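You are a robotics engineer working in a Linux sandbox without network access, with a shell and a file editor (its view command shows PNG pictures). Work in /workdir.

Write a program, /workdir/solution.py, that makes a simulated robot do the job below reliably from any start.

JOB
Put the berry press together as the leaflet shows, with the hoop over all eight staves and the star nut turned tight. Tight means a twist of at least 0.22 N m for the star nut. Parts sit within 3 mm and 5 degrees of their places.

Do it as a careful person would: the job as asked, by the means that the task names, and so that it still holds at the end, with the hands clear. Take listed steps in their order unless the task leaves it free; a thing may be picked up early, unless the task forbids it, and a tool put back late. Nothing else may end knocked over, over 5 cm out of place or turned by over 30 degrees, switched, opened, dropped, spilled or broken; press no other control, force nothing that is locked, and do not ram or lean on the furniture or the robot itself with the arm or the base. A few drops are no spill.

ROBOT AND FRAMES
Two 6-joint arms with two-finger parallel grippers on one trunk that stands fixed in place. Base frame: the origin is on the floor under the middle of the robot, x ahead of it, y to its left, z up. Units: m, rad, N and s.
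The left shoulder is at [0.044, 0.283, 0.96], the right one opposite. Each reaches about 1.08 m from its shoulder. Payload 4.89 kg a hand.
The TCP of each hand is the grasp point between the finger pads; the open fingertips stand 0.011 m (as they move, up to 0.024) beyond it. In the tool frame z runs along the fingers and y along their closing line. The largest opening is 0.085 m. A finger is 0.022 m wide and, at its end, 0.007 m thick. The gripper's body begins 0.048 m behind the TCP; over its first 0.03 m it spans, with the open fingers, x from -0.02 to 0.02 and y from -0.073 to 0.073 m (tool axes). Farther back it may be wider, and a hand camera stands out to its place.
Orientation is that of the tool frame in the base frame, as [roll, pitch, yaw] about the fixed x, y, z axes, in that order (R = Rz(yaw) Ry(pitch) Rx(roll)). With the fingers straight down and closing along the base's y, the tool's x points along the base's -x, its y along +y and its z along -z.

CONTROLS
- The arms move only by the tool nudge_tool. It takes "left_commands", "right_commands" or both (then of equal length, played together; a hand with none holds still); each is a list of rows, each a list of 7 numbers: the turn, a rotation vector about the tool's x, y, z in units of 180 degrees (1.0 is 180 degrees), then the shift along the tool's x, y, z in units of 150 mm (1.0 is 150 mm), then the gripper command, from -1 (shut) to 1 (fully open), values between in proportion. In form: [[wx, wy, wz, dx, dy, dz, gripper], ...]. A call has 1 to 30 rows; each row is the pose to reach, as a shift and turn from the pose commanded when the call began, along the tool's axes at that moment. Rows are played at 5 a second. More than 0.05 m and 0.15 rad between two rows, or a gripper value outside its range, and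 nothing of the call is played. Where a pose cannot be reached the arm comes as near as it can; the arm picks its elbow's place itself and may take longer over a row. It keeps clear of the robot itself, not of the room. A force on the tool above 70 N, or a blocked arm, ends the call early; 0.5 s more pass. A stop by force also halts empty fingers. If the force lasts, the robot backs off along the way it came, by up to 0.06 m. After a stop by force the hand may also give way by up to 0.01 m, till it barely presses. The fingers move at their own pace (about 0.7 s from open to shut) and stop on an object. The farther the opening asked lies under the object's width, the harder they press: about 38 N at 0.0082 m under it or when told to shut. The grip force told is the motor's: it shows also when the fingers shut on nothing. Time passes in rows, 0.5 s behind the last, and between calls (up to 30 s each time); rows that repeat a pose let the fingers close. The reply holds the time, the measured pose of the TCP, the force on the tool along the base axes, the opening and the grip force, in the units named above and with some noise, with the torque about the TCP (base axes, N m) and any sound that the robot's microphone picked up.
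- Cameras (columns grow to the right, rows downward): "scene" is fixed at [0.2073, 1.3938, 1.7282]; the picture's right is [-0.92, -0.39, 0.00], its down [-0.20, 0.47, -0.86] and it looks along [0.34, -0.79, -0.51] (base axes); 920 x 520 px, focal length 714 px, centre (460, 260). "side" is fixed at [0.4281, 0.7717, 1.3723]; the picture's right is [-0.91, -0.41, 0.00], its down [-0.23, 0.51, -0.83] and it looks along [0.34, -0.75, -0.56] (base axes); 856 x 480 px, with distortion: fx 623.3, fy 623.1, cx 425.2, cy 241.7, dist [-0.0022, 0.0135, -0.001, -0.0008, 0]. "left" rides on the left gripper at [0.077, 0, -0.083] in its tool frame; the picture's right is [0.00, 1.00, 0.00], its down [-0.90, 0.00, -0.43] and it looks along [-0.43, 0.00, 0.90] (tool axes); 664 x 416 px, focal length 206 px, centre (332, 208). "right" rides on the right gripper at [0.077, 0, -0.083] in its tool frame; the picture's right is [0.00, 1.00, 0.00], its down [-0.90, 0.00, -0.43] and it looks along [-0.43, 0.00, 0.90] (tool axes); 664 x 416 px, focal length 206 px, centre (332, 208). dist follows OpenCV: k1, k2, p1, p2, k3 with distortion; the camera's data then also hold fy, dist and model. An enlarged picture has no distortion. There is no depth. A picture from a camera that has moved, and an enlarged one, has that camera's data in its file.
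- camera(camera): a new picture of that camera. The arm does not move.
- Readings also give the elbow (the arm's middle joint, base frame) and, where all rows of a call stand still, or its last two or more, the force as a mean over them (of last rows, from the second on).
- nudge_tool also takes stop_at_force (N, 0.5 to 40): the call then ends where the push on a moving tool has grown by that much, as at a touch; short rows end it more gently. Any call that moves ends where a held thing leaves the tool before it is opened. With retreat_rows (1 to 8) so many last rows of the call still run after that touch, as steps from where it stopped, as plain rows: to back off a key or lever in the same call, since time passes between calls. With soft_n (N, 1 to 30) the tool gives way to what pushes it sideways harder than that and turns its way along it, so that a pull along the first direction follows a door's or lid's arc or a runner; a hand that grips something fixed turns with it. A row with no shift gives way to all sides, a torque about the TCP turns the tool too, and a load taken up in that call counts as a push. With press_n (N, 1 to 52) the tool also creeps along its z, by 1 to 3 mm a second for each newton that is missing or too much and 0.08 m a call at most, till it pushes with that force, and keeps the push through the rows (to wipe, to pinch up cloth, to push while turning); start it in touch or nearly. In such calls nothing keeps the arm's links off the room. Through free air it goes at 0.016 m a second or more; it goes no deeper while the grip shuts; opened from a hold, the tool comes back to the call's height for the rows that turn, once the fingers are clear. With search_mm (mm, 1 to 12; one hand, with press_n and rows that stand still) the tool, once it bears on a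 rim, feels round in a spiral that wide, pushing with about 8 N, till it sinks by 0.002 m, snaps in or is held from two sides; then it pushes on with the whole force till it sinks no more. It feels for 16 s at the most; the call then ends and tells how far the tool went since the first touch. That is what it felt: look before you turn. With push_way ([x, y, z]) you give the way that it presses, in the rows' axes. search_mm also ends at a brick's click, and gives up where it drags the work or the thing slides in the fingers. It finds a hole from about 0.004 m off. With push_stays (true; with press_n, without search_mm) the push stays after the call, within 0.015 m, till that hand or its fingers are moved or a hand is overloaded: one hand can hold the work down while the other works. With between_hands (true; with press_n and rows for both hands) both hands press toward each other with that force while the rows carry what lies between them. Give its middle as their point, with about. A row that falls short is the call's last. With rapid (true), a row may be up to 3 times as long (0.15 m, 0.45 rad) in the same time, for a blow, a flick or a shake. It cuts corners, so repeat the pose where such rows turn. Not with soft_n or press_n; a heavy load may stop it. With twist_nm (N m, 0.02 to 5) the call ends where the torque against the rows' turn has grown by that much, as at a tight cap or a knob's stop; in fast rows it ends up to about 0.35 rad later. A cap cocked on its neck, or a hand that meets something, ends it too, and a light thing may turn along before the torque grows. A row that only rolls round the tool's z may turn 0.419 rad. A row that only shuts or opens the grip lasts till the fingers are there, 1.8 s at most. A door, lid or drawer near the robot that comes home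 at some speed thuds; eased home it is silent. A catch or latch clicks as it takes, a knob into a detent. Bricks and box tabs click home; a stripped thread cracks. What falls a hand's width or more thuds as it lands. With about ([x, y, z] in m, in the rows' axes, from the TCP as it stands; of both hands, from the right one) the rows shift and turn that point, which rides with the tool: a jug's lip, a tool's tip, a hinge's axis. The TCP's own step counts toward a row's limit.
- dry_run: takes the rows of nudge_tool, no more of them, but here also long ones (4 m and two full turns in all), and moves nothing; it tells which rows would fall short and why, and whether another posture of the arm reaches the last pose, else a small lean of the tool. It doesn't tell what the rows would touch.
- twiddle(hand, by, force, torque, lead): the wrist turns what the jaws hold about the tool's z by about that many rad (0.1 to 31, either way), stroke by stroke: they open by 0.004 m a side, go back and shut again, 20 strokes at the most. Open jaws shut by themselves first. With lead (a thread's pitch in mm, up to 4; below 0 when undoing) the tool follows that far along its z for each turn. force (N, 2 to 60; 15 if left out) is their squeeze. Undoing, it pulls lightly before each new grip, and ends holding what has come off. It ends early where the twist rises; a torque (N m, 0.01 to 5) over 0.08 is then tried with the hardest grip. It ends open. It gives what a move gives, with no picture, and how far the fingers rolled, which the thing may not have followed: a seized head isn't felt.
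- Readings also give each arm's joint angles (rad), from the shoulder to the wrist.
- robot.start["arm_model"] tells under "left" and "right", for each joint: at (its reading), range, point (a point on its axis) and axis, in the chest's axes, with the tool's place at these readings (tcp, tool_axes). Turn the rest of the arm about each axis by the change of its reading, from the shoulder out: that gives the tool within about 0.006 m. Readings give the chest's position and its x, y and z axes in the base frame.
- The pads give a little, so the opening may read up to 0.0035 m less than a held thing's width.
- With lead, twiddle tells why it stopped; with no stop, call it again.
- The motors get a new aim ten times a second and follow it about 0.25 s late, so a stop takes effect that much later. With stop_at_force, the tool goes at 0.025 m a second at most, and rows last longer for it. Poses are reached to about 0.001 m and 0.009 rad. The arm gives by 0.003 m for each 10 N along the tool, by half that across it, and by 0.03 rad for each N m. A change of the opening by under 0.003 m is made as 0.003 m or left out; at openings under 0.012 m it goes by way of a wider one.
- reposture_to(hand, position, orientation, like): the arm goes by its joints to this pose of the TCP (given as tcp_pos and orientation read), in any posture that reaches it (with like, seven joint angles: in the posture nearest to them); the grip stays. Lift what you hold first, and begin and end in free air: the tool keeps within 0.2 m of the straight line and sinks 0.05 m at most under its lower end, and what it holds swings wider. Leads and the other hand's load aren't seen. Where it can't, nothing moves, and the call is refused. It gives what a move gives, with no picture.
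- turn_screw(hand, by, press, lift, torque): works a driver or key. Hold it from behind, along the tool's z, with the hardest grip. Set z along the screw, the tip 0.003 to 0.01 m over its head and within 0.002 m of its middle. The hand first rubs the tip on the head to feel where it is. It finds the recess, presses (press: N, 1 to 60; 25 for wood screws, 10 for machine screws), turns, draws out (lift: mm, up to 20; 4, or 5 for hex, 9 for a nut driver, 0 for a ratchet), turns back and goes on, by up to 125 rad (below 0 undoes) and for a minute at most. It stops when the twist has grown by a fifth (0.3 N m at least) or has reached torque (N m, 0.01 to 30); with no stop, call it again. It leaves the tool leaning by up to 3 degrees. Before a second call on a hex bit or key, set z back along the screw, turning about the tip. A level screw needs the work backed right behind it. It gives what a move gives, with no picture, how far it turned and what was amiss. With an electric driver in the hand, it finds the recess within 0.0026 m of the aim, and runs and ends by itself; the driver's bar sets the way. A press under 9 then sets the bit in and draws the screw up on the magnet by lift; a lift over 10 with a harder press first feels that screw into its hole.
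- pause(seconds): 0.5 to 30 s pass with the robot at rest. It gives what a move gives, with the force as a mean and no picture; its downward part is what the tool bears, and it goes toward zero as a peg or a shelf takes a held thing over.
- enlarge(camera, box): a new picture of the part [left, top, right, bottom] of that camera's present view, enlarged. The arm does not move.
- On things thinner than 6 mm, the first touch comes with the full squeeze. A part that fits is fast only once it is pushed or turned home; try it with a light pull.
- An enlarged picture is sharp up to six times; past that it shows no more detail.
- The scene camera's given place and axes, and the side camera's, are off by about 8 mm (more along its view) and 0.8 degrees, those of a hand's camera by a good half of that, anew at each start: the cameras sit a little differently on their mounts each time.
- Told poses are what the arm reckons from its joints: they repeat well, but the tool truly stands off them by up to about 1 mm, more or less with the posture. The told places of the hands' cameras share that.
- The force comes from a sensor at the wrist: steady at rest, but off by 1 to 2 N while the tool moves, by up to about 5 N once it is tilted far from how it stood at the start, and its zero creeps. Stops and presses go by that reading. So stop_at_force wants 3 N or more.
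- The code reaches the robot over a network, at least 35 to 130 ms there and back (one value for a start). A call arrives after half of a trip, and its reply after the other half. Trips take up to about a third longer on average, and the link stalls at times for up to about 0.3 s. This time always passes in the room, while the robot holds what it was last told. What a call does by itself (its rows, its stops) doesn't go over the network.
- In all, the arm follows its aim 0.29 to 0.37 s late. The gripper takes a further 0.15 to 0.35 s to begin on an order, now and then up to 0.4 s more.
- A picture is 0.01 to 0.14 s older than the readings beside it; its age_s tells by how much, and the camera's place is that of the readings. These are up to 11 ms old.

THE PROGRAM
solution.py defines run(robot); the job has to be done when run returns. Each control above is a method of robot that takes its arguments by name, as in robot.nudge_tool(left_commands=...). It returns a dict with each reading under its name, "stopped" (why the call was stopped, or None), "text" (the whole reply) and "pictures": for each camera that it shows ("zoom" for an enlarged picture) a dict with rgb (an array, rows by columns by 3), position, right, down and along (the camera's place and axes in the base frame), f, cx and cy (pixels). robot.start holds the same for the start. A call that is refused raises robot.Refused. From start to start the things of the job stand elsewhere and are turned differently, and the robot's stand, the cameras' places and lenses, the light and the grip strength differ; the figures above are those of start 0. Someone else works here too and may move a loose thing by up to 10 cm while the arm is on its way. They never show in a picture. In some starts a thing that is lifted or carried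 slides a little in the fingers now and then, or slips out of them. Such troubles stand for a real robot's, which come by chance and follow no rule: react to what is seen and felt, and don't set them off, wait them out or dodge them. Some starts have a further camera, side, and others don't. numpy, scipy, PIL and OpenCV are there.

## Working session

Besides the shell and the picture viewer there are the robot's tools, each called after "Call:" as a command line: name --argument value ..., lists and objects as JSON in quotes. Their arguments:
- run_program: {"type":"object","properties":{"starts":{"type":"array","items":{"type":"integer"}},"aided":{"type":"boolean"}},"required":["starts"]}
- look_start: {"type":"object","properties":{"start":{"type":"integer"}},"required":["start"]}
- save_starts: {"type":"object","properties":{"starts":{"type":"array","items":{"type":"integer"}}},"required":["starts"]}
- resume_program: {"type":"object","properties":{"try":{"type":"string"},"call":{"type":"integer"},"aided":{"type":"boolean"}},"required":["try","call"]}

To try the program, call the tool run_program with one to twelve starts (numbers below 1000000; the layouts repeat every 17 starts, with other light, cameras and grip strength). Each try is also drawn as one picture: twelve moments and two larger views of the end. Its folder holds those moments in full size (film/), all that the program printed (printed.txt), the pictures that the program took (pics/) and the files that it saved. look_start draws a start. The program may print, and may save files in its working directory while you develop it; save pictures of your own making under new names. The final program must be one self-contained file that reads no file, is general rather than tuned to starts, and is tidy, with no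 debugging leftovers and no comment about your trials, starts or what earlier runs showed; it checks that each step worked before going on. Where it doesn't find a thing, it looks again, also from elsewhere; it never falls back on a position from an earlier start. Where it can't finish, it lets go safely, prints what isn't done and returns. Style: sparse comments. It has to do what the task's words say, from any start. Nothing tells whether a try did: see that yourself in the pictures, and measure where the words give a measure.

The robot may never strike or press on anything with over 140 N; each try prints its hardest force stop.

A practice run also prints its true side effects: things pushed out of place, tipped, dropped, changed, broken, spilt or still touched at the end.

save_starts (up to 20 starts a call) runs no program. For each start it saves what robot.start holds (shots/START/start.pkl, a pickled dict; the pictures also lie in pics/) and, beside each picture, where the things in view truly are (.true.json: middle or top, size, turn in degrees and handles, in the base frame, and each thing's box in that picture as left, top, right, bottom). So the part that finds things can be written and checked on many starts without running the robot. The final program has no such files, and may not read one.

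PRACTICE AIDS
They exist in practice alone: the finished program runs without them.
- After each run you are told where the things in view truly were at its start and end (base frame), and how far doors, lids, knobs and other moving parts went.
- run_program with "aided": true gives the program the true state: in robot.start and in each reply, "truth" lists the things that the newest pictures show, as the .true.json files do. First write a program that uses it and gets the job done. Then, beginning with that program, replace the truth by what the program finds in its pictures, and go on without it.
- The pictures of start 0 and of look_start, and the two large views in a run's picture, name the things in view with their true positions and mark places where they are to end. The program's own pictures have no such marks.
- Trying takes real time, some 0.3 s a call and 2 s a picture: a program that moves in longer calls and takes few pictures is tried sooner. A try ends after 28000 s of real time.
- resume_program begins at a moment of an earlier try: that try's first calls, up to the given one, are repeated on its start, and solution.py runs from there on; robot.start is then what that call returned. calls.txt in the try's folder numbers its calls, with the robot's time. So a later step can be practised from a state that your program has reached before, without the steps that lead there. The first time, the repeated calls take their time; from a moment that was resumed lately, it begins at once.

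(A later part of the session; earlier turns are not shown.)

```bash
cd /workdir; cat src/6_job.py
```

```text
# ------------------------------------------------------------------ handling

Plan = namedtuple('Plan', 'merit hand thing frame hold')
Grasp = namedtuple('Grasp', 'merit hand frame hold tool width opening')


class Bench(Cell):
    """Picking parts up, lowering them and putting them down."""

    def best_seat(self, hand, kind, hold, seat, rise):
        """The merit and the turn of the seat that suits this hold best."""
        seats = likes(seat, 2 if kind is STAVE else 36)
        merits = hand.merits([turned * hold for turned in seats], rise * UP, self.obstacles(), kind.width + 0.008)
        return merits.max(), seats[merits.argmax()]

    def plan(self, things, seat, rise):
        """The hand, upright part and hold that suit both the picking and the placing, or None."""
        kind = things[0].kind
        for extra in (0, 5, 10):
            plans = []
            for hand, hold in itertools.product(self.hands, kind.holds(kind.lean + extra * DEG)):
                placing = self.best_seat(hand, kind, hold, seat, rise)[0]
                for thing in (thing for thing in things if placing > 0 and thing.frame.tilt < 10 * DEG):
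                    frames = likes(thing.frame, kind.symmetry)
                    merits = hand.merits([frame * hold for frame in frames], 0.06 * UP, self.obstacles(thing),
                                         kind.width + kind.play)
                    plans += [Plan(picking + placing - 3 * abs(frame.p[1] - hand.base[1])
                                   - self.in_shade(thing, frame * hold), hand, thing, frame, hold)
                              for picking, frame in zip(merits, frames) if picking > 0]
            if plans:
                return max(plans, key=lambda plan: plan.merit)
        return None

    def in_shade(self, thing, tool):
        """Whether a stave stands between the camera and the thing."""
        between = 0.4 * thing.frame.p + 0.6 * (tool * CAMERA).p
        return any(norm((other.frame.p - between)[:2]) < 0.02 for other in self.loose(STAVE) if other is not thing)

    def pick(self, plan):
        hand, thing, kind = plan.hand, plan.thing, plan.thing.kind
        thing.frame = plan.frame
        hand.opening = min(kind.width + kind.play, OPEN)
        if not self.go(hand, (thing.frame * plan.hold).moved(0.045 * UP)):
            raise Mishap(f'the way to the {kind.name} was blocked')
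        view = self.screen(hand.look(thing.outline()), thing)
        if kind is STAVE:
            frame, quality = fit([view], kind.above_rack, thing.frame, [0.002, 0.0003, 0.0005, 0, 0, 0.005])
        else:
            frame, quality = fit([view], kind.edges, thing.frame, [0.002, 0.002, 0.0005, 0, 0, 0.01 * kind.lobes])
        if quality < 0.5:
            raise Mishap(f'the {kind.name} was no longer where it had been seen')
        thing.frame = frame
        self.take(hand, thing, frame * plan.hold, plan.hold, kind.width, UP)

    def take(self, hand, thing, tool, hold, width, way):
        """Come to the tool pose from this direction, grasp the part and lift it."""
        if not (hand.line(tool.moved(0.025 * way)) and hand.line(tool, 0.005, stop_at_force=8)):
            raise Mishap(f'the fingers met something on their way to the {thing.kind.name}')
        hand.grasp(thing, hold, width)
        self.lift(hand)

    def lift(self, hand):
        """Raise the held part straight up, and off the spindle if it is on it."""
        low = hand.held.outline()[:, 2].min() - self.table
        threaded = norm(self.pan.frame.into(hand.held.frame.p)[:2]) < 0.03
        hand.shift(max(0.03, threaded * (SPINDLE_TOP + 0.012 - low)) * UP, 0.01)

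    def measure_held(self, hand):
        """Measure how the part sits in the fingers; it may have slid down in them."""
        thing, kind = hand.held, hand.held.kind
        view = self.screen(hand.look(thing.outline()), thing)
        if kind is STAVE:
            doubt = [0.001, 0.001, 0.002, 0.01, 0.01, 0.003]
        else:
            doubt = [0.002, 0.001, 0.002, 0.01, 0.03, 0.02 * kind.lobes]
        guesses = [thing.frame.moved(-slide * MM * UP) for slide in (0, 2.5, -2.5, 5, 7.5, 10)]
        frame, quality = best_fit([view], kind.edges, guesses, doubt, (2, 1.2, 0.7, 0.5), hand.grip.inverse().p)
        if quality > 0.5:
            thing.frame, hand.grip = frame, hand.tool.inverse() * frame
        return quality > 0.5

    def measure_pan(self, hand):
        view = self.screen(hand.look(self.pan.outline()), self.pan)
        frame, _ = fit([view], lambda eye: PAN.rim, self.pan.frame, [0.002, 0.002, 0.0005, 0, 0, 0], (4, 2, 1))
        frame, quality = fit([view], PAN.edges, frame, [0.001] * 3 + [0, 0, 0.005], (1.2, 0.7, 0.5))
        if quality < 0.5:
            raise Mishap('the pan was no longer where it had been seen')
        self.shift_pan(frame)

    def lower(self, hand, mouth, level):
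        """Lower the held part past the mouth to its level, feeling for the way where it sticks."""
        def height():
            return hand.held.frame.p[2] - self.table

        stages = [(mouth + 0.003, 0.005), (max(mouth - 0.01, level + 0.002), 0.0015),
                  (level + 0.004, 0.005), (level - 0.003, 0.001)]
        for search in (2, 3, 4, 0):
            for goal, step in stages:
                if height() > goal + 0.002 and not hand.shift((goal - height()) * UP, step, stop_at_force=7):
                    break
            if height() > level + 0.0025:
                self.measure_held(hand)
            if height() < level + 0.0025:
                return
            if search:
                hand.send([hand.aim] * 3, press_n=8, search_mm=search, push_way=(-UP @ hand.aim.R).tolist())
        if height() > mouth - 0.008:
            raise Mishap(f'the {hand.held.kind.name} would not go down to its seat')

    # -------------------------------------------------------------- parts that lie awkwardly

    def any_grasps(self, thing, point, closing, width, play, count):
        """Random grasps from above near one pinch of a part in any pose; the fingers may come a little askew."""
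        kind, opening = thing.kind, min(width + play, OPEN)
        along, spread = np.cross(closing, self.dice.normal(0, 1, (2, count, 3)))
        along /= np.linalg.norm(along, axis=1)[:, None]
        R = np.stack(np.broadcast_arrays(np.cross(closing, along), closing, along), -1)
        askew = self.dice.normal(0, 1, (count, 4)) * self.dice.uniform(0, 1, (count, 1))
        middle, depth = point + 0.012 * spread, fingertip(width) - 0.01
        open_R = turn(12 * play * askew[:, :3]) @ R
        p, open_p = middle - depth * along, middle - depth * open_R[:, :, 2] + play / 4 * askew[:, 3:] * closing
        contact = kind.contains(np.einsum('nij,smj->smni', R, pads(width)) + p).sum(1).min(0)
        balls = gripper_balls(opening)
        good = np.flatnonzero((contact > 1) & (open_R[:, :, 2] @ thing.frame.R[2] < -0.4))
        gaps, _ = KDTree(kind.skin()[:, :3]).query(np.einsum('nij,mj->nmi', open_R[good], balls[:, :3])
                                                   + open_p[good, None])
        good = good[(gaps > balls[:, 3] + 0.001).all(1)]
        tools = [thing.frame * Frame(open_p[k], open_R[k]) for k in good]
        for hand in self.hands if tools else ():
            merits = np.min([hand.merits(tools, [-0.045 * tool.R[:, 2] for tool in tools], self.blocks(thing), apart)
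                             for apart in (width, opening)], 0)
            for k, tool, merit in itertools.compress(zip(good, tools, merits), merits > 0):
                frame = flipped(thing.frame, kind) if kind.reversible and R[k, 2, 2] > 0 else thing.frame
                hold = frame.inverse() * thing.frame * Frame(p[k], R[k])
                merit += min(contact[k], 12) / 4 - norm(askew[k]) - 3 * hold.R[2, 2]
                yield Grasp(merit, hand, frame, hold, tool, width, opening)

    def standing_room(self, hand, thing, hold, width):
        """The most upright pose on a free piece of the table in which a part so held can be let go."""
        spaces = np.array([(x, y, self.table, 0) for x, y in self.spaces]).reshape(-1, 1, 4)
        spaces = spaces[clearance(spaces, self.obstacles(thing)) > thing.kind.radius + 0.055, 0, :3]
        handy = np.array([thing.frame.p, self.pan.frame.p, hand.base + [0.55, 0, 0]])
        spaces = sorted(spaces, key=lambda p: cdist([p], handy).sum())[:48:6]
        axis = np.cross(hold.R[:, 2], -UP) + 1e-6 * hold.R[:, 1]
        skin = thing.kind.skin()[:, :3]
        for tilt in np.arange(0, 181, 10) * DEG if spaces else ():
            R = turn(tilt * axis / norm(axis))
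            rest = Frame(-np.r_[R[:2, 2] * thing.kind.height / 2, (skin @ R[2]).min()], R)
            poses = [spot * rest for space in spaces for spot in likes(Frame(space), 12)]
            merits = hand.merits([pose * hold for pose in poses], 0.04 * UP, self.blocks(thing), width + 0.008)
            if merits.max() > 0:
                far = np.array([norm(pose.p - thing.frame.p) for pose in poses])
                return poses[np.argmax((merits > 0) * (10 + merits - 4 * far))]
        return None

    def put_down(self, hand):
        """Set the held part on a free piece of the table, or else on whatever is below it."""
        thing = hand.held
        pose = self.standing_room(hand, thing, hand.grip.inverse(), hand.span)
        if pose and self.go(hand, pose.moved(0.03 * UP) * hand.grip.inverse()):
            self.measure_held(hand)
            hand.line(pose.moved(0.015 * UP) * hand.grip.inverse(), 0.01)
        height = thing.frame.out(thing.kind.skin()[:, :3])[:, 2].min() - self.table
        hand.shift(-(height + 0.004) * UP, 0.002, stop_at_force=4)
        hand.release()
        hand.shift(-0.05 * hand.aim.R[:, 2])

    def stand_up(self, thing, play):
        """Take the part in whatever way there is, and put it on a free piece of the table."""
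        pinches, ranked = thing.kind.pinches(), []
        grasps = [grasp for pinch in pinches for grasp in self.any_grasps(thing, *pinch, play, 120000 // len(pinches))]
        for grasp in sorted(grasps, key=lambda grasp: -grasp.merit)[:30]:
            pose = self.standing_room(grasp.hand, thing, grasp.hold, grasp.width)
            if pose:
                ranked.append(grasp._replace(merit=grasp.merit - pose.tilt / (3 * DEG)))
        for _, hand, frame, hold, tool, width, opening in sorted(ranked, key=lambda grasp: -grasp.merit)[:5]:
            hand.opening = opening
            if self.go(hand, tool.moved(-0.045 * tool.R[:, 2])):
                thing.frame = frame
                self.take(hand, thing, tool, hold, width, -tool.R[:, 2])
                self.put_down(hand)
                return True
        return False

    def ways_out(self, thing):
        """Level shifts that take the part past what is near it to more room, the best first."""
        balls, blocks = thing.kind.balls, self.obstacles(thing)
        balls = np.c_[thing.frame.out(balls[:, :3]), balls[:, 3]][:, None]
        table = cv2.convexHull(np.float32(self.spaces))
        length, ways = np.arctan2(*thing.frame.R[1::-1, 2]), []
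        for angle in length + np.arange(0, 360, 15) * DEG:
            shifts = np.arange(0, 0.141, 0.01)[:, None] * heading(angle)
            gaps = np.array([clearance(balls + np.r_[shift, 0], blocks) for shift in shifts])
            rubbing = (0.002 - gaps).clip(0).mean(1)
            inside = np.array([cv2.pointPolygonTest(table, (balls.mean(0)[0, :2] + shift[:2]).tolist(), True)
                               for shift in shifts])
            passable = np.minimum.accumulate((rubbing < rubbing[0] + 0.0002) & (inside > min(inside[0], 0) - 0.01))
            room = gaps.clip(0, 0.04).mean(1) - 0.04 * np.linalg.norm(shifts, axis=1)
            gain = passable * (room - room[0])
            ways.append((gain.max(), shifts[gain.argmax()]))
        return [shift for gain, shift in sorted(ways, key=lambda way: -way[0]) if gain > 0.002]

    def push_out(self, thing, count=1500):
        """Push a part that cannot be pinched into the open, with the shut fingers."""
        skin, middle = thing.kind.skin(), thing.frame.out(thing.kind.height / 2 * UP)
        points, normals = thing.frame.out(skin[:, :3]), skin[:, 3:] @ thing.frame.R.T
        for shift, hand in itertools.product(self.ways_out(thing), self.nearest_first(middle)):
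            way = shift / norm(shift)
            tips = self.dice.choice(points[normals @ way < -0.5 * np.linalg.norm(normals, axis=1)], count)
            tips -= self.dice.uniform(0.01, 0.025, (count, 1)) * way + self.dice.uniform(0, 0.004, (count, 1)) * UP
            axes = tool_axes(self.dice.uniform(0, 2 * np.pi, count), *self.dice.uniform(-0.6, 0.6, (2, count)))
            tools = [Frame(tip - fingertip(0) * R[:, 2], R) for tip, R in zip(tips, axes)]
            merits = np.minimum(hand.merits(tools, 0.04 * UP, self.blocks(), 0),
                                hand.merits(tools, shift, self.blocks(thing), 0))
            tool = tools[np.argmax((merits > 0) * (9 + merits - 100 * abs((tips - middle) @ np.cross(UP, way))))]
            hand.opening = 0
            if merits.max() > 0 and self.go(hand, tool.moved(0.04 * UP)):
                hand.line(tool, 0.005, stop_at_force=5)
                hand.shift(shift, 0.005, stop_at_force=6)
                hand.shift(0.05 * UP)
                return True
        return False

    def clear_hands(self):
        """Put down what is held; draw empty hands back from the work."""
        for hand in self.hands:
            if hand.held:
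                self.lift(hand)
                self.put_down(hand)
            elif self.pan and hand.tool.p[2] < self.table + SPINDLE_TOP + 0.05:
                hand.release()
                hand.shift(0.06 * UP, stop_at_force=15)


# ------------------------------------------------------------------ the job

PITCH, TIGHT, THREAD = 0.00175, 0.36, 0.010
SOCKET_ORDER = (7, 0, 1, 6, 2, 5, 3, 4)


def is_tight(twists):
    return sum(twist > TIGHT for twist in twists) >= 2


class Job(Bench):

    def __init__(self, robot):
        super().__init__(robot)
        self.part = None

    def stack_height(self):
        return PAN_FLOOR + sum(t.kind.height for t in self.things if t.seated and t.kind not in (STAVE, HOOP, NUT))

    def seat(self, kind):
        """The next seat for this kind, in the pan's frame, and the height of the way in."""
        if kind is STAVE:
            socket = SOCKET_ORDER[len(self.seated(STAVE))]
            return upright([0, 0, 0], socket * np.pi / 4) * Frame([SOCKET_RADIUS, 0, PAN_FLOOR]), SOCKET_TOP
        if kind is HOOP:
            return Frame((PAN_FLOOR + STAVE.height - 0.017) * UP), PAN_FLOOR + STAVE.height
        return Frame((self.stack_height() + THREAD * (kind is NUT)) * UP), SPINDLE_TOP

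    def sits(self, thing, frame, seat):
        """Whether this pose is the part's seat; the nut may be anywhere along its thread."""
        miss = (self.pan.frame * seat).inverse() * frame
        if thing.kind is NUT:
            miss.p[2] -= np.clip(miss.p[2], -THREAD, 0.002)
        turned = thing.kind is STAVE and abs(wrap(miss.yaw, np.pi)) > 4 * DEG
        return norm(miss.p) < 0.0025 and miss.tilt < 4 * DEG and not turned

    def look_for(self, kind, seat):
        """Search for the part in work, wherever and however it lies."""
        near = (self.part or self.pan).frame.p
        if self.part in self.things:
            self.things.remove(self.part)
        self.part = self.search(kind, near, self.pan.frame * seat)
        self.part.seated = self.sits(self.part, self.part.frame, seat)

    def choose(self, kind, seat):
        """The loose parts of this kind whose places are known well enough to fetch them."""
        if self.part is None:
            things = self.loose(STAVE) if kind is STAVE else [self.locate(kind)]
            if all(things):
                return things
        self.look_for(kind, seat)
        return [self.part]

    def set_part(self, kind):
        """Fetch one part and lower it into its socket, over the staves or down the spindle."""
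        seat, mouth = self.seat(kind)
        rise = (SOCKET_TOP if kind is STAVE else SPINDLE_TOP) + 0.013 - seat.p[2]
        for _ in range(6):
            things = self.choose(kind, seat)
            self.part = things[0]
            if self.part.seated:
                return
            plan = self.plan(things, self.pan.frame * seat, rise)
            if plan or not (self.stand_up(self.part, 0.012) or self.stand_up(self.part, 0.03) or self.push_out(self.part)):
                break
        # A part that cannot be had now may be free once the others of its kind are gone.
        plan = plan or self.plan(self.loose(kind), self.pan.frame * seat, rise)
        if plan is None:
            raise Trouble(f'no hand can bring the {kind.name} to its place')
        self.part = plan.thing
        self.pick(plan)
        self.insert(plan, seat, mouth, rise)

    def insert(self, plan, seat, mouth, rise):
        def above_seat(height):
            return (self.pan.frame * seat).moved(height * UP) * hand.grip.inverse()

        hand, thing, kind = plan.hand, plan.thing, plan.thing.kind
        aside = 0.01 * (self.pan.frame * seat).R[:, 0] * (kind is STAVE)
        seat = self.pan.frame.inverse() * self.best_seat(hand, kind, plan.hold, self.pan.frame * seat, rise)[1]
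        if not any(self.go(hand, above_seat(rise).moved(offset)) for offset in (aside, 0 * UP)):
            raise Mishap('there was no way to the pan')
        if not self.measure_held(hand):
            raise Mishap(f'the {kind.name} has shifted in the fingers')
        self.measure_pan(hand)
        hand.line(above_seat(rise - 0.01), 0.005)
        self.lower(hand, mouth, seat.p[2])
        hand.release()
        hand.shift(rise * UP)
        if not self.confirm(hand, thing, seat):
            raise Mishap(f'the {kind.name} does not sit in its place')

    def confirm(self, hand, thing, seat):
        thing.frame = self.pan.frame * seat
        view = self.screen(hand.look(thing.outline()), thing)
        model = STAVE.above_rack if thing.kind is STAVE else thing.kind.edges
        guesses = [thing.frame.moved(proud * MM * UP) for proud in (0, 4, 7, 10, 14)]
        frame, quality = best_fit([view], model, guesses, [0.0005, 0.0005, 0.001] + [0.005] * 3, (1.5, 1, 0.7, 0.5))
        thing.seated = quality > 0.55 and self.sits(thing, frame, seat)
        return thing.seated

    # -------------------------------------------------------------- the star nut

    def plan_strokes(self, nut, hold):
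        """The hand, the heading at which its strokes begin, and how far they turn."""
        seats = likes(upright(self.pan.frame.out(self.stack_height() * UP), nut.frame.yaw), 36)
        merits = np.array([hand.merits([seat * hold for seat in seats], 0.035 * UP, self.obstacles(nut),
                                       NUT.width + 0.012) for hand in self.hands])
        for steps, least in ((18, 3.5), (12, 2.5), (6, 0), (3, 0)):
            # The pads meet flats at every third of these headings.
            worst = np.min([np.roll(merits, k, 1) for k in range(steps + 1)], 0)[:, ::3]
            if worst.max() > least:
                hand, start = np.unravel_index(worst.argmax(), worst.shape)
                return self.hands[hand], seats[3 * start].yaw, steps * 10 * DEG
        raise Trouble('there is no room to turn the star nut')

    def swing(self, hand, angle, lead=0.0, step=0.12, **options):
        """Turn the hand about the spindle."""
        count = int(abs(angle) / step) + 1
        angles = angle * np.minimum(np.arange(1, count + 2) / count, 1)
        return hand.send([hand.aim.turned(a * UP, self.pan.frame.p).moved(lead * a / 2 / np.pi * UP) for a in angles],
                         **options)

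    def nut_gap(self, hand, nut):
        """Measure how far the nut stands above the collar."""
        nut.frame = upright([*self.pan.frame.p[:2], nut.frame.p[2]], nut.frame.yaw)
        guesses = [nut.frame.moved(rise * MM * UP) for rise in (0, 2, -2)]
        frame, quality = best_fit([hand.look(nut.outline())], NUT.edges, guesses, [0.0005, 0.0005, 0.002, 0, 0, 0.1],
                                  (3, 2, 1.2, 0.7, 0.5))
        if quality < 0.45:
            raise Mishap('the star nut was not seen on the spindle')
        nut.frame = frame
        return frame.p[2] - self.table - self.stack_height()

    def screw_down(self):
        """Turn the nut, stroke by stroke, till it sits on the collar and takes the full twist."""
        if self.part:
            self.set_part(NUT)
        nut, (hold,) = self.seated(NUT)[0], NUT.holds(NUT.lean)
        self.part = nut
        hand, start, span = self.plan_strokes(nut, hold)

        def tool(turned):
            return upright([*self.pan.frame.p[:2], nut.frame.p[2]], start - turned) * hold

        hand.opening = NUT.width + 0.012
        if not self.go(hand, tool(span).moved(0.035 * UP)):
            raise Mishap('the way to the star nut was blocked')
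        self.measure_pan(hand)
        gap, twists, free = self.nut_gap(hand, nut), [], True
        for _ in range(int(9 * 2 * np.pi / span)):
            if not hand.line(tool(span), 0.01, stop_at_force=8):
                raise Mishap('the fingers met something beside the star nut')
            free &= gap > 0.002
            idle, steps = [hand.torque[2]], 1 if free else round(span / (30 * DEG))
            for _ in range(steps):
                self.swing(hand, span / steps, step=0.14)
                idle.append(hand.torque[2])
            hand.line(tool(0))
            hand.shut_on(nut, NUT.width)
            if gap > THREAD - 0.001:
                hand.shift(-0.001 * UP)
            if free:
                free = self.swing(hand, -span, PITCH, twist_nm=0.45)
            else:
                self.tighten(hand, idle[::-1], span, twists)
            nut.frame = hand.tool * hold.inverse()
            hand.release()
            gap = self.nut_gap(hand, nut)
            if is_tight(twists):
                if gap > 0.0025:
                    raise Trouble('the star nut is tight but not down on the collar')
                hand.shift(0.05 * UP)
                return
        raise Trouble('the star nut did not become tight')

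    def tighten(self, hand, idle, span, twists):
        """One stroke that feels the twist. idle: what the sensor reads along it with open jaws."""
        turned = 0.0
        while turned < span - 0.001 and not is_tight(twists):
            angle = min(span - turned, (2.5 if max(twists[-3:], default=0) > 0.12 else 10) * DEG)
            self.swing(hand, -angle, PITCH)
            turned += angle
            twists.append(hand.torque[2] - np.interp(turned, np.linspace(0, span, len(idle)), idle))

    # -------------------------------------------------------------- the order of work

    def steps(self):
        kinds = [DRAIN, *[STAVE] * 8, HOOP, PLATE, BLOCK, BLOCK, COLLAR, NUT]
        return [('finding the parts', self.survey),
                *((f'fitting the {kind.name}', partial(self.set_part, kind)) for kind in kinds),
                ('tightening the star nut', self.screw_down)]

    def attempt(self, step):
        """Do a step; after a mishap free the hands, see how things stand and begin it again."""
        self.part = None
        for again in range(6):
            try:
                if again:
                    self.clear_hands()
                    if step != self.survey:
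                        self.check_pan()
                return step()
            except Mishap as mishap:
                print(f'{mishap}; trying again')
        raise Trouble('it went wrong too often')

    def leave(self):
        """Let go of everything and draw both hands back."""
        for move in (self.clear_hands, self.clear_hands, *(partial(self.park, hand) for hand in self.hands)):
            try:
                move()
            except Trouble as trouble:
                print(trouble)


def run(robot):
    job = Job(robot)
    steps = job.steps()
    try:
        while steps:
            job.attempt(steps[0][1])
            steps.pop(0)
        print('The press is put together and the star nut is tight.')
    except Trouble as trouble:
        print(f'Stopped: {trouble}. Not done: {", ".join(dict.fromkeys(name for name, _ in steps))}.')
    job.leave()
```

```bash
cd /workdir; cat src/5_cell.py; cat dev/wrap.py dev/dropper.py dev/t_full.py dev/t_a.py
```

```text
# ------------------------------------------------------------------ the workplace

class Cell:
    """What is known of the table, and the ways to look at it."""

    def __init__(self, robot):
        self.hands = [Hand(robot, 'left'), Hand(robot, 'right')]
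        self.pan, self.things, self.fixtures, self.spaces = None, [], [], []
        self.floor, self.dice = 0.0, np.random.default_rng(0)

    @property
    def table(self):
        return self.pan.frame.p[2]

    def obstacles(self, *without):
        without += tuple(hand.held for hand in self.hands)
        return self.fixtures + [b for thing in self.things if thing not in without for b in thing.blocks()]

    def blocks(self, *without):
        """The obstacles, and the level that the hands keep above."""
        return [level_block(self.floor), *self.obstacles(*without)]

    def loose(self, kind):
        return [thing for thing in self.things if thing.kind is kind and not thing.seated]

    def seated(self, kind):
        return [thing for thing in self.things if thing.kind is kind and thing.seated]

    def nearest_first(self, point):
        return sorted(self.hands, key=lambda hand: norm(hand.base - point))

    # -------------------------------------------------------------- free moves

    def travel(self, hand, goal):
        """Move through free air, slowly where it is narrow; False if there is no way."""
        for berth, step, swing in ((0.015, 0.04, 0.12), (0.006, 0.01, 0.04)):
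            path = hand.route(goal, self.blocks(), berth)
            if path is not None:
                if not hand.follow(path, step, swing):
                    raise Mishap(f'the {hand.name} arm stopped on its way')
                return True
        return False

    def park(self, hand):
        place = hand.base + [0.36, 0.14 * hand.side, 0.16]
        return norm(hand.aim.p - place) < 0.01 or self.travel(
            hand, Frame(place, tool_axes(hand.bearing(place), 10 * DEG)))

    def go(self, hand, goal):
        for other in self.hands:
            if other is not hand and not self.park(other):
                raise Mishap(f'the {other.name} hand cannot get out of the way')
        return self.travel(hand, goal)

    def vantage(self, hand, target, side=0.0, slant=20.0, distance=0.3):
        """Aim the camera at the target, from as near to this side, slant and distance as it can."""
        grid = np.array(list(itertools.product(range(-5, 6), range(-2, 8), range(-1, 4))))
        yaw = hand.bearing(target) + (side + 15 * grid[:, 0]) * DEG
        tilt = (slant + 5 * grid[:, 1]) * DEG
        ray = np.c_[np.sin(tilt) * np.cos(yaw), np.sin(tilt) * np.sin(yaw), -np.cos(tilt)]
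        axes = tool_axes(yaw, tilt - 8 * DEG)
        places = target - (distance + 0.03 * grid[:, 2:]) * ray - axes @ CAMERA.p
        spare, gap = hand.room(np.c_[places, yaw, tilt - 8 * DEG, 0 * yaw], self.blocks())
        usable = [k for k in np.argsort((grid ** 2).sum(1)) if spare[k] > 0.01 and gap[k] > 0.03]
        return any(self.go(hand, Frame(places[k], axes[k])) for k in usable[:3])

    def views_of(self, target, slant, distance, around=None):
        """Pictures of the target from three sides, all by one hand."""
        for hand in self.nearest_first(target):
            views = [hand.look(around) for side in (55, 0, -60) if self.vantage(hand, target, side, slant, distance)]
            if len(views) > 1:
                return views
        return []

    def screen(self, view, thing):
        """Tell the view which other parts may hide this one."""
        view.screens = [(other.frame, other.kind.boxes) for other in self.things
                        if other not in (thing, self.pan) and norm(other.frame.p - thing.frame.p) < 0.25]
        return view

    # -------------------------------------------------------------- the first look round

    def survey(self):
        self.pan = Thing(PAN, self.find_pan())
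        self.things, self.fixtures, self.spaces, overviews = [self.pan], [], [], []
        for hand in self.hands:
            if not self.vantage(hand, self.pan.frame.p + [-0.08, 0.17 * hand.side, 0], 10 * hand.side, 25, 0.48):
                raise Mishap(f'the {hand.name} hand cannot look over the table')
            overviews.append(hand.look())
            if not self.fixtures:
                self.fixtures = leaflet_blocks(Chart(overviews[-1], self.pan.frame.p + [0.15, 0, 0], 0.5, 0.005),
                                               self.table)
            self.floor = self.table + 0.1
            self.calibrate(hand)
        if not any(self.find_staves(view) for view in overviews):
            raise Mishap('the eight staves were not found')
        self.floor = self.table
        for view in overviews:
            chart = self.scan(view, self.pan.frame.p + [0, 0.25 * view.hand.side, 0], 0.36)
            bare = chart.ring(chart.layer('table', self.table), 0, 0.075)[::15, ::15] > 0.98
            self.spaces += list(zip(chart.x[::15, ::15][bare], chart.y[::15, ::15][bare]))

    def find_pan(self):
        for hand, ahead in itertools.product(self.hands, (0.45, 0.35, 0.6)):
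            place = hand.base + [ahead, -0.08 * hand.side, 0.18]
            if not self.go(hand, Frame(place, tool_axes(-0.3 * hand.side, 20 * DEG))):
                continue
            score, spot = PAN.spot(Chart(hand.look(), [0.7, 0], 0.5, 0.005), np.arange(0.55, 0.95, 0.01))
            if score < 0.5:
                continue
            self.floor = spot[2] + SPINDLE_TOP
            if not self.vantage(hand, spot + SOCKET_TOP * UP, slant=10, distance=0.33):
                continue
            chart = Chart(hand.look(), spot, 0.2)
            score, spot = PAN.spot(chart, spot[2] + np.arange(-0.06, 0.061, 0.005))
            if score < 0.6:
                continue
            offsets = chart.x - spot[0] + 1j * (chart.y - spot[1])
            spout = (chart.layer('red', spot[2] + 0.05) * offsets)[abs(abs(offsets) - 0.106) < 0.006].sum()
            frame = upright(spot, np.angle(-spout))
            frame, quality = PAN.measure([hand.look(frame.out(PAN.outline))], frame, 0.02)
            if quality > 0.65:
                return frame
        raise Mishap('the press pan was not found')

    def calibrate(self, hand):
        """Measure the pan and the camera's mount together."""
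        stands = ((0, -70, 40, 0.22), (0.11, 0, 10, 0.25), (0, 0, 50, 0.2), (-0.11, 0, 10, 0.25), (0, 70, 40, 0.22))
        views = [hand.look(self.pan.outline()) for aside, *stand in stands
                 if self.vantage(hand, self.pan.frame.p + [0, aside, SOCKET_TOP], *stand)]
        if len(views) > 2:
            frame, _ = fit(views, lambda eye: PAN.rim, self.pan.frame, [0.01] * 3 + [0] * 3, (12, 6, 3, 1.5), True)
            frame, quality = fit(views, PAN.edges, frame, [0.01] * 3 + [0, 0, 0.05], (2, 1.2, 0.7, 0.5), True)
            if quality > 0.75:
                self.pan.frame = frame
                return
        hand.mount = CAMERA
        raise Mishap(f'the {hand.name} camera could not be calibrated')

    def find_staves(self, overview):
        chart = Chart(overview, self.pan.frame.p, 0.45, 0.005)
        wood = chart.ring(chart.layer('wood', self.table + 0.06), 0, 0.09)
        for _, x, y in chart.peaks(wood * chart.ring(chart.layer('table', self.table), 0.14, 0.18), 0.01, 0.15, 2):
            centre = np.array([x, y, self.table + 0.05])
            views = self.views_of(centre, 20, 0.3, corners(centre, [0.11, 0.09, 0.045]))
            spots = STAVE.spots([Chart(view, centre, 0.16) for view in views], self.table) if views else []
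            if len(spots) == 8:
                staves = [Thing(STAVE, frame) for frame in spots]
                self.things += staves
                for stave in staves:
                    stave.frame, _ = fit([self.screen(view, stave) for view in views], STAVE.above_rack,
                                         stave.frame, [0.003, 0.003, 0.0003, 0, 0, 0.1])
                self.fixtures += rack_blocks([stave.frame for stave in staves])
                return True
        return False

    def scan(self, view, centre, half):
        """Bring the places of the round parts that stand on the table up to date with this view."""
        chart, taken = Chart(view, centre, half), self.fixtures + self.pan.blocks()
        for kind in DISCS:
            seen = [Thing(kind, frame, score) for score, frame in kind.spots(chart, self.table)
                    if clearance(np.array([[*frame.p, 0.8 * kind.radius]]), taken) > 0]
            for old in self.loose(kind):
                again = [new for new in seen if norm(new.frame.p - old.frame.p) < kind.radius]
                covered = abs(old.frame.p - centre)[:2].max() < half - kind.radius
                if again or (covered and view.share('table', old.frame.out(kind.spread)) > 0.8):
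                    self.things.remove(old)
            self.things += seen
            for surplus in sorted(self.loose(kind), key=lambda t: -t.score)[kind.count - len(self.seated(kind)):]:
                self.things.remove(surplus)
        return chart

    # -------------------------------------------------------------- finding things again

    def locate(self, kind):
        """Measure a round part of this kind that stands on the table; None if none is near its known place."""
        for _ in range(3):
            if not self.loose(kind):
                break
            centre = max(self.loose(kind), key=lambda t: t.score).frame.p
            hand = next((h for h in self.nearest_first(centre) if self.vantage(h, centre, 0, 20, 0.27)), None)
            if hand is None:
                break
            self.scan(hand.look(), centre, 0.2)
            thing = min(self.loose(kind), key=lambda t: norm(t.frame.p - centre), default=None)
            if thing and norm(thing.frame.p - centre) < 0.06:
                view = self.screen(hand.look(thing.outline()), thing)
                guesses = likes(thing.frame, 4 * kind.lobes)[:4] or [thing.frame]
                doubt = [0.005, 0.005, 0.0003, 0, 0, 0.02 * kind.lobes]
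                thing.frame, quality = best_fit([view], kind.edges, guesses, doubt, (6, 3, 2, 1.2, 0.7))
                if quality > 0.45:
                    return thing
                self.things.remove(thing)
        return None

    def evidence(self, views, kind):
        alike = [block for thing in self.things if thing.kind.colour == kind.colour for block in thing.blocks()]
        if kind.colour in ('pale', 'black'):
            alike += self.fixtures
        return Evidence(views, kind, self.pan.frame, self.obstacles(), alike)

    def search(self, kind, near, seat):
        """Find one more part of this kind, which may lie in any pose."""
        sweep = [self.pan.frame.p + [x, y, 0] for x in (-0.05, 0.2) for y in (0, 0.35, -0.35)]
        for centre in [np.r_[near[:2], self.table], *sorted(sweep, key=lambda place: norm(place - near))]:
            wide = self.views_of(centre, 25, 0.42)
            spots = self.evidence(wide, kind).spots(centre, 0.3) if wide else []
            for spot in spots + [seat.out(kind.height / 2 * UP)] * (norm(centre[:2] - seat.p[:2]) < 0.15):
                thing = Thing(kind, Frame(spot))
                views = self.views_of(spot, 25, 0.28, corners(spot, [0.09, 0.09, 0.05]))
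                if not views:
                    continue
                evidence = self.evidence(views, kind)
                guesses = [pose for place in evidence.spots(spot, 0.08)[:1] for pose in evidence.poses(place)]
                for view in views:
                    self.screen(view, thing)
                frame = evidence.measure([*guesses, seat])
                if frame:
                    thing.frame = flipped(frame, kind) if kind.reversible and frame.tilt > np.pi / 2 else frame
                    self.things.append(thing)
                    return thing
        raise Trouble(f'the {kind.name} was not found')

    def shift_pan(self, frame):
        change = frame * self.pan.frame.inverse()
        for thing in self.things:
            if thing is self.pan or thing.seated:
                thing.frame = change * thing.frame

    def check_pan(self):
        """Measure the pan anew, in case it was nudged or moved."""
        top = self.pan.frame.out(SOCKET_TOP * UP)
        views = [self.screen(view, self.pan) for view in self.views_of(top, 35, 0.36, corners(top, [0.11, 0.11, 0]))]
        frame, quality = PAN.measure(views, self.pan.frame, 0.0005) if views else (None, 0)
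        self.shift_pan(frame if quality > 0.55 else self.find_pan())
        self.floor = self.table




# ======== development wrapper (not part of the final program)
import pickle, sys, time, traceback
LOG = []
_look = Hand.look
def _logged_look(self, around=None):
    r = self.robot
    class Tap:
        Refused = r.Refused
        def __getattr__(s, name):
            def call(**kw):
                out = getattr(r, name)(**kw); s.out = out; return out
            return call
    tap = Tap(); self.robot = tap
    try: view = _look(self, around)
    finally: self.robot = r
    pic = next(iter(tap.out['pictures'].values()))
    view.n = len(LOG)
    LOG.append(dict(jpg=cv2.imencode('.png', pic['rgb'])[1].tobytes(), f=pic['f'], cx=pic['cx'], cy=pic['cy'], hand=self.name,
                    tool=(self.tool.p, self.tool.R), width=self.width, mount=(self.mount.p, self.mount.R), teal=self.teal,
                    caller=sys._getframe(1).f_code.co_name, truth=tap.out.get('truth'), time=self.reply.get('time'), fits=[]))
    return view
Hand.look = _logged_look
_fit = fit
def fit(views, model, frame, *a, **k):
    out, q = _fit(views, model, frame, *a, **k)
    for v in views:
        if hasattr(v, 'n'):
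            e = model(out.into(v.camera.p)); pts = out.out(e[:, :3])
            LOG[v.n]['fits'].append(dict(first=(frame.p, frame.R), out=(out.p, out.R), q=q, uv=v.pixels(pts[v.shows(pts)]).astype(np.float32), caller=sys._getframe(1).f_code.co_name, args=(a, k)))
    return out, q
def f3(v, k=1e3): return np.round(np.asarray(v) * k, 1).tolist()
def dump(): pickle.dump(LOG, open('log.pkl', 'wb'))
def state_of(obj):
    if isinstance(obj, Frame): return ('F', obj.p, obj.R)
    return obj
KINDS = {k.name: k for k in (PAN, STAVE, *DISCS)}
CALLS = [0]
class Counted:
    def __init__(s, r): s.r = r; s.start = r.start; s.Refused = r.Refused
    def __getattr__(s, name):
        def call(**kw):
            out = getattr(s.r, name)(**kw); CALLS[0] += 1
            if 'left_tcp_pos' in out: s.last = out
            if out.get('truth'): s.truth = out['truth']
            return out
        return call
def pack(f): return None if f is None else (f.p.tolist(), f.R.tolist())
def unpack(f): return None if f is None else Frame(*f)
def save_state(c, tag):
    st = dict(calls=CALLS[0], things=[(t.kind.name, pack(t.frame), float(t.score), t.seated) for t in c.things],
              fixtures=[[float(x) for x in b] for b in c.fixtures], floor=float(c.floor), spaces=[(round(float(x),3),round(float(y),3)) for x,y in c.spaces],
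              hands=[dict(base=h.base.tolist(), focal=h.focal, centre=h.centre.tolist(), size=h.size.tolist(), mount=pack(h.mount), teal=list(h.teal),
                          span=float(h.span), aim=pack(h.aim), opening=float(h.opening), grip=pack(h.grip), held=c.things.index(h.held) if h.held else None) for h in c.hands], part=c.things.index(c.part) if c.part in c.things else None)
    open(f'state_{tag}.txt', 'w').write(repr(st))
def restore(robot, st):
    c = Job.__new__(Job); CALLS[0] = st['calls']
    c.things = []; c.dice = np.random.default_rng(0)
    for name, f, score, seated in st['things']:
        t = Thing(KINDS[name], unpack(f), score); t.seated = seated; c.things.append(t)
    c.floor, c.spaces, c.part = st.get('floor'), st.get('spaces'), None if st.get('part') is None else c.things[st['part']]
    c.pan = c.things[0]; c.fixtures = [Block(*b) for b in st['fixtures']]; c.hands = []
    reply = robot.start if 'left_tcp_pos' in robot.start else robot.pause(seconds=0.5)
    for name, d in zip(('left', 'right'), st['hands']):
        h = Hand.__new__(Hand); h.robot, h.name, h.side = robot, name, 1 if name == 'left' else -1
        h.base, h.focal, h.centre, h.size = np.array(d['base']), d['focal'], np.array(d['centre']), np.array(d['size'])
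        h.mount, h.teal, h.aim, h.opening, h.grip = unpack(d['mount']), d['teal'], unpack(d['aim']), d['opening'], unpack(d['grip'])
        h.held = None if d['held'] is None else c.things[d['held']]
        h.span = d.get('span', 0); h.dice = np.random.default_rng(0); h.read(reply); c.hands.append(h)
    return c
TRACE = open('trace.txt', 'w')
def trace(*a): print(*a, file=TRACE); TRACE.flush()
_send = Hand.send
def _traced_send(self, frames, **o):
    try: ok = _send(self, frames, **o)
    except Mishap as m:
        trace(CALLS[0], self.name[0], 'MISHAP', m, 'at', f3(self.tool.p), self.stopped); raise
    fr = sys._getframe(1); names = []
    while fr and len(names) < 2:
        if fr.f_code.co_name not in ('<genexpr>', 'follow', 'line', 'shift', 'travel', 'go', '<lambda>'): names.append(fr.f_code.co_name)
        fr = fr.f_back
    trace(CALLS[0], self.name[0], '/'.join(names[::-1]), 't', self.reply['time'], 'n', len(frames), 'at', f3(self.tool.p), 'err', f3(self.tool.p - frames[-1].p),
          np.round(rotvec(self.tool.R @ frames[-1].R.T) / DEG, 2).tolist(), 'F', self.force.tolist(), 'T', self.torque.tolist(), 'w', f3(self.width), {k: v for k, v in o.items() if k != 'push_way'} or '', self.stopped or '', '' if ok else 'NOT OK',
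          ' | '.join(l for l in self.reply['text'].split('\n') if not l.startswith(('left', 'right', 'time', 'chest', 'truth', 'stopped'))))
    return ok
Hand.send = _traced_send
_fit2 = fit
def fit(views, model, frame, *a, **k):
    out, q = _fit2(views, model, frame, *a, **k)
    d = frame.inverse() * out
    if not sys._getframe(1).f_code.co_name.startswith(('<', 'best_fit')): trace('   fit', sys._getframe(1).f_code.co_name, [getattr(v, 'n', None) for v in views], 'q %.2f' % q, 'at', f3(out.p), 'moved', f3(d.p), np.round(rotvec(d.R) / DEG, 2).tolist())
    return out, q
_best_fit = best_fit
def best_fit(views, model, guesses, *a, **k):
    out, q = _best_fit(views, model, guesses, *a, **k)
    d = guesses[0].inverse() * out
    trace('   fit', sys._getframe(1).f_code.co_name, [getattr(v, 'n', None) for v in views], 'q %.2f' % q, 'at', f3(out.p), 'moved', f3(d.p), np.round(rotvec(d.R) / DEG, 2).tolist())
    for v in views:
        if hasattr(v, 'n'): LOG[v.n]['fits'].sort(key=lambda f: np.allclose(f['out'][0], out.p, atol=1e-9))
    return out, q
_search = Job.search
def _traced_search(self, *a):
    t = _search(self, *a)
    trace('   FOUND', t.kind.name, f3(t.frame.out(t.kind.height / 2 * UP)), 'tilt', round(t.frame.tilt / DEG), 'pic', len(LOG) - 1); return t
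Job.search = _traced_search
def _wrapped(name):
    inner = getattr(Job, name)
    def outer(self, thing, *a):
        SAVED[0] += 1; save_state(self, f'{name}{SAVED[0]}')
        ok = inner(self, thing, *a); trace('   RESCUE', name, SAVED[0], ok, *a); return ok
    setattr(Job, name, outer)
SAVED = [0]; _wrapped('stand_up'); _wrapped('push_out')
_gap = Job.nut_gap
def _traced_gap(self, *a):
    g = _gap(self, *a); trace('gap', f3(g)); return g
Job.nut_gap = _traced_gap
_tighten = Job.tighten
def _traced_tighten(self, hand, idle, span, twists):
    _tighten(self, hand, idle, span, twists); trace('twists', hand.name, round(span / DEG), np.round(twists[-8:], 2).tolist())
Job.tighten = _traced_tighten
def begin(robot):
    robot = Counted(robot)
    return restore(robot, STATE) if 'STATE' in globals() else Job(robot)
# dev: forced drops at a random moment of the carry
DROP = dict(at=None)
_send2 = Hand.send
def _dropping_send(self, frames, **o):
    if self.held is None or DROP['at'] is None or 'search_mm' in o or sys._getframe(1).f_code.co_name == 'jaws': return _send2(self, frames, **o)
    if DROP['at'] >= len(frames):
        DROP['at'] -= len(frames); return _send2(self, frames, **o)
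    k, DROP['at'] = DROP['at'], None
    frames = frames[:k + 3]
    rows = [[*(rotvec(self.aim.R.T @ f.R) / np.pi).tolist(), *(self.aim.into(f.p) / 0.15).tolist(), -1 if i < k else min(1, 2 * (self.width + 0.012) / OPEN - 1)] for i, f in enumerate(frames)]
    self.read(self.robot.nudge_tool(**{self.name + '_commands': rows + rows[-1:] * 3})); self.aim = self.tool
    trace('DROP', self.held.kind.name, 'from', f3((frames[k] * self.grip).p), 'width', f3(self.width))
    self.jaws(0)
    return False
Hand.send = _dropping_send
def before(c, n):
    if 'rng' not in DROP: DROP['rng'] = np.random.default_rng(int(c.hands[0].tool.p[0] * 1e4 + c.hands[1].tool.p[2] * 1e7) + SEED)
    rng = DROP['rng']
    DROP['at'] = int(rng.integers(3, 24) if 2 <= n <= 9 else rng.integers(4, 30)) if 1 <= n <= 15 and rng.random() < (P_STAVE if 2 <= n <= 9 else P_DISC) else None
def run(robot):
    c = begin(robot)
    try:
        for n, (name, step) in enumerate(c.steps()):
            if 'STATE' in globals() and n <= sum(t.seated for t in c.things): continue
            trace('STEP', n, name)
            if 'before' in globals(): before(c, n)
            c.attempt(step); save_state(c, n)
        print('done')
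    except Exception:
        traceback.print_exc(file=sys.stdout, limit=-2)
        save_state(c, 'fail')
    try: c.leave()
    finally: dump()
def run(robot):
    c = begin(robot)
    for h in c.hands: h.aim, h.opening = h.tool, h.width
    part, first = c.part, [True]
    def step():
        if first[0]: c.part, first[0] = part, False
        c.set_part(part.kind)
    try: c.attempt(step); print('ok')
    except Exception: traceback.print_exc(file=sys.stdout, limit=-2); save_state(c, 'fail')
    dump()
```

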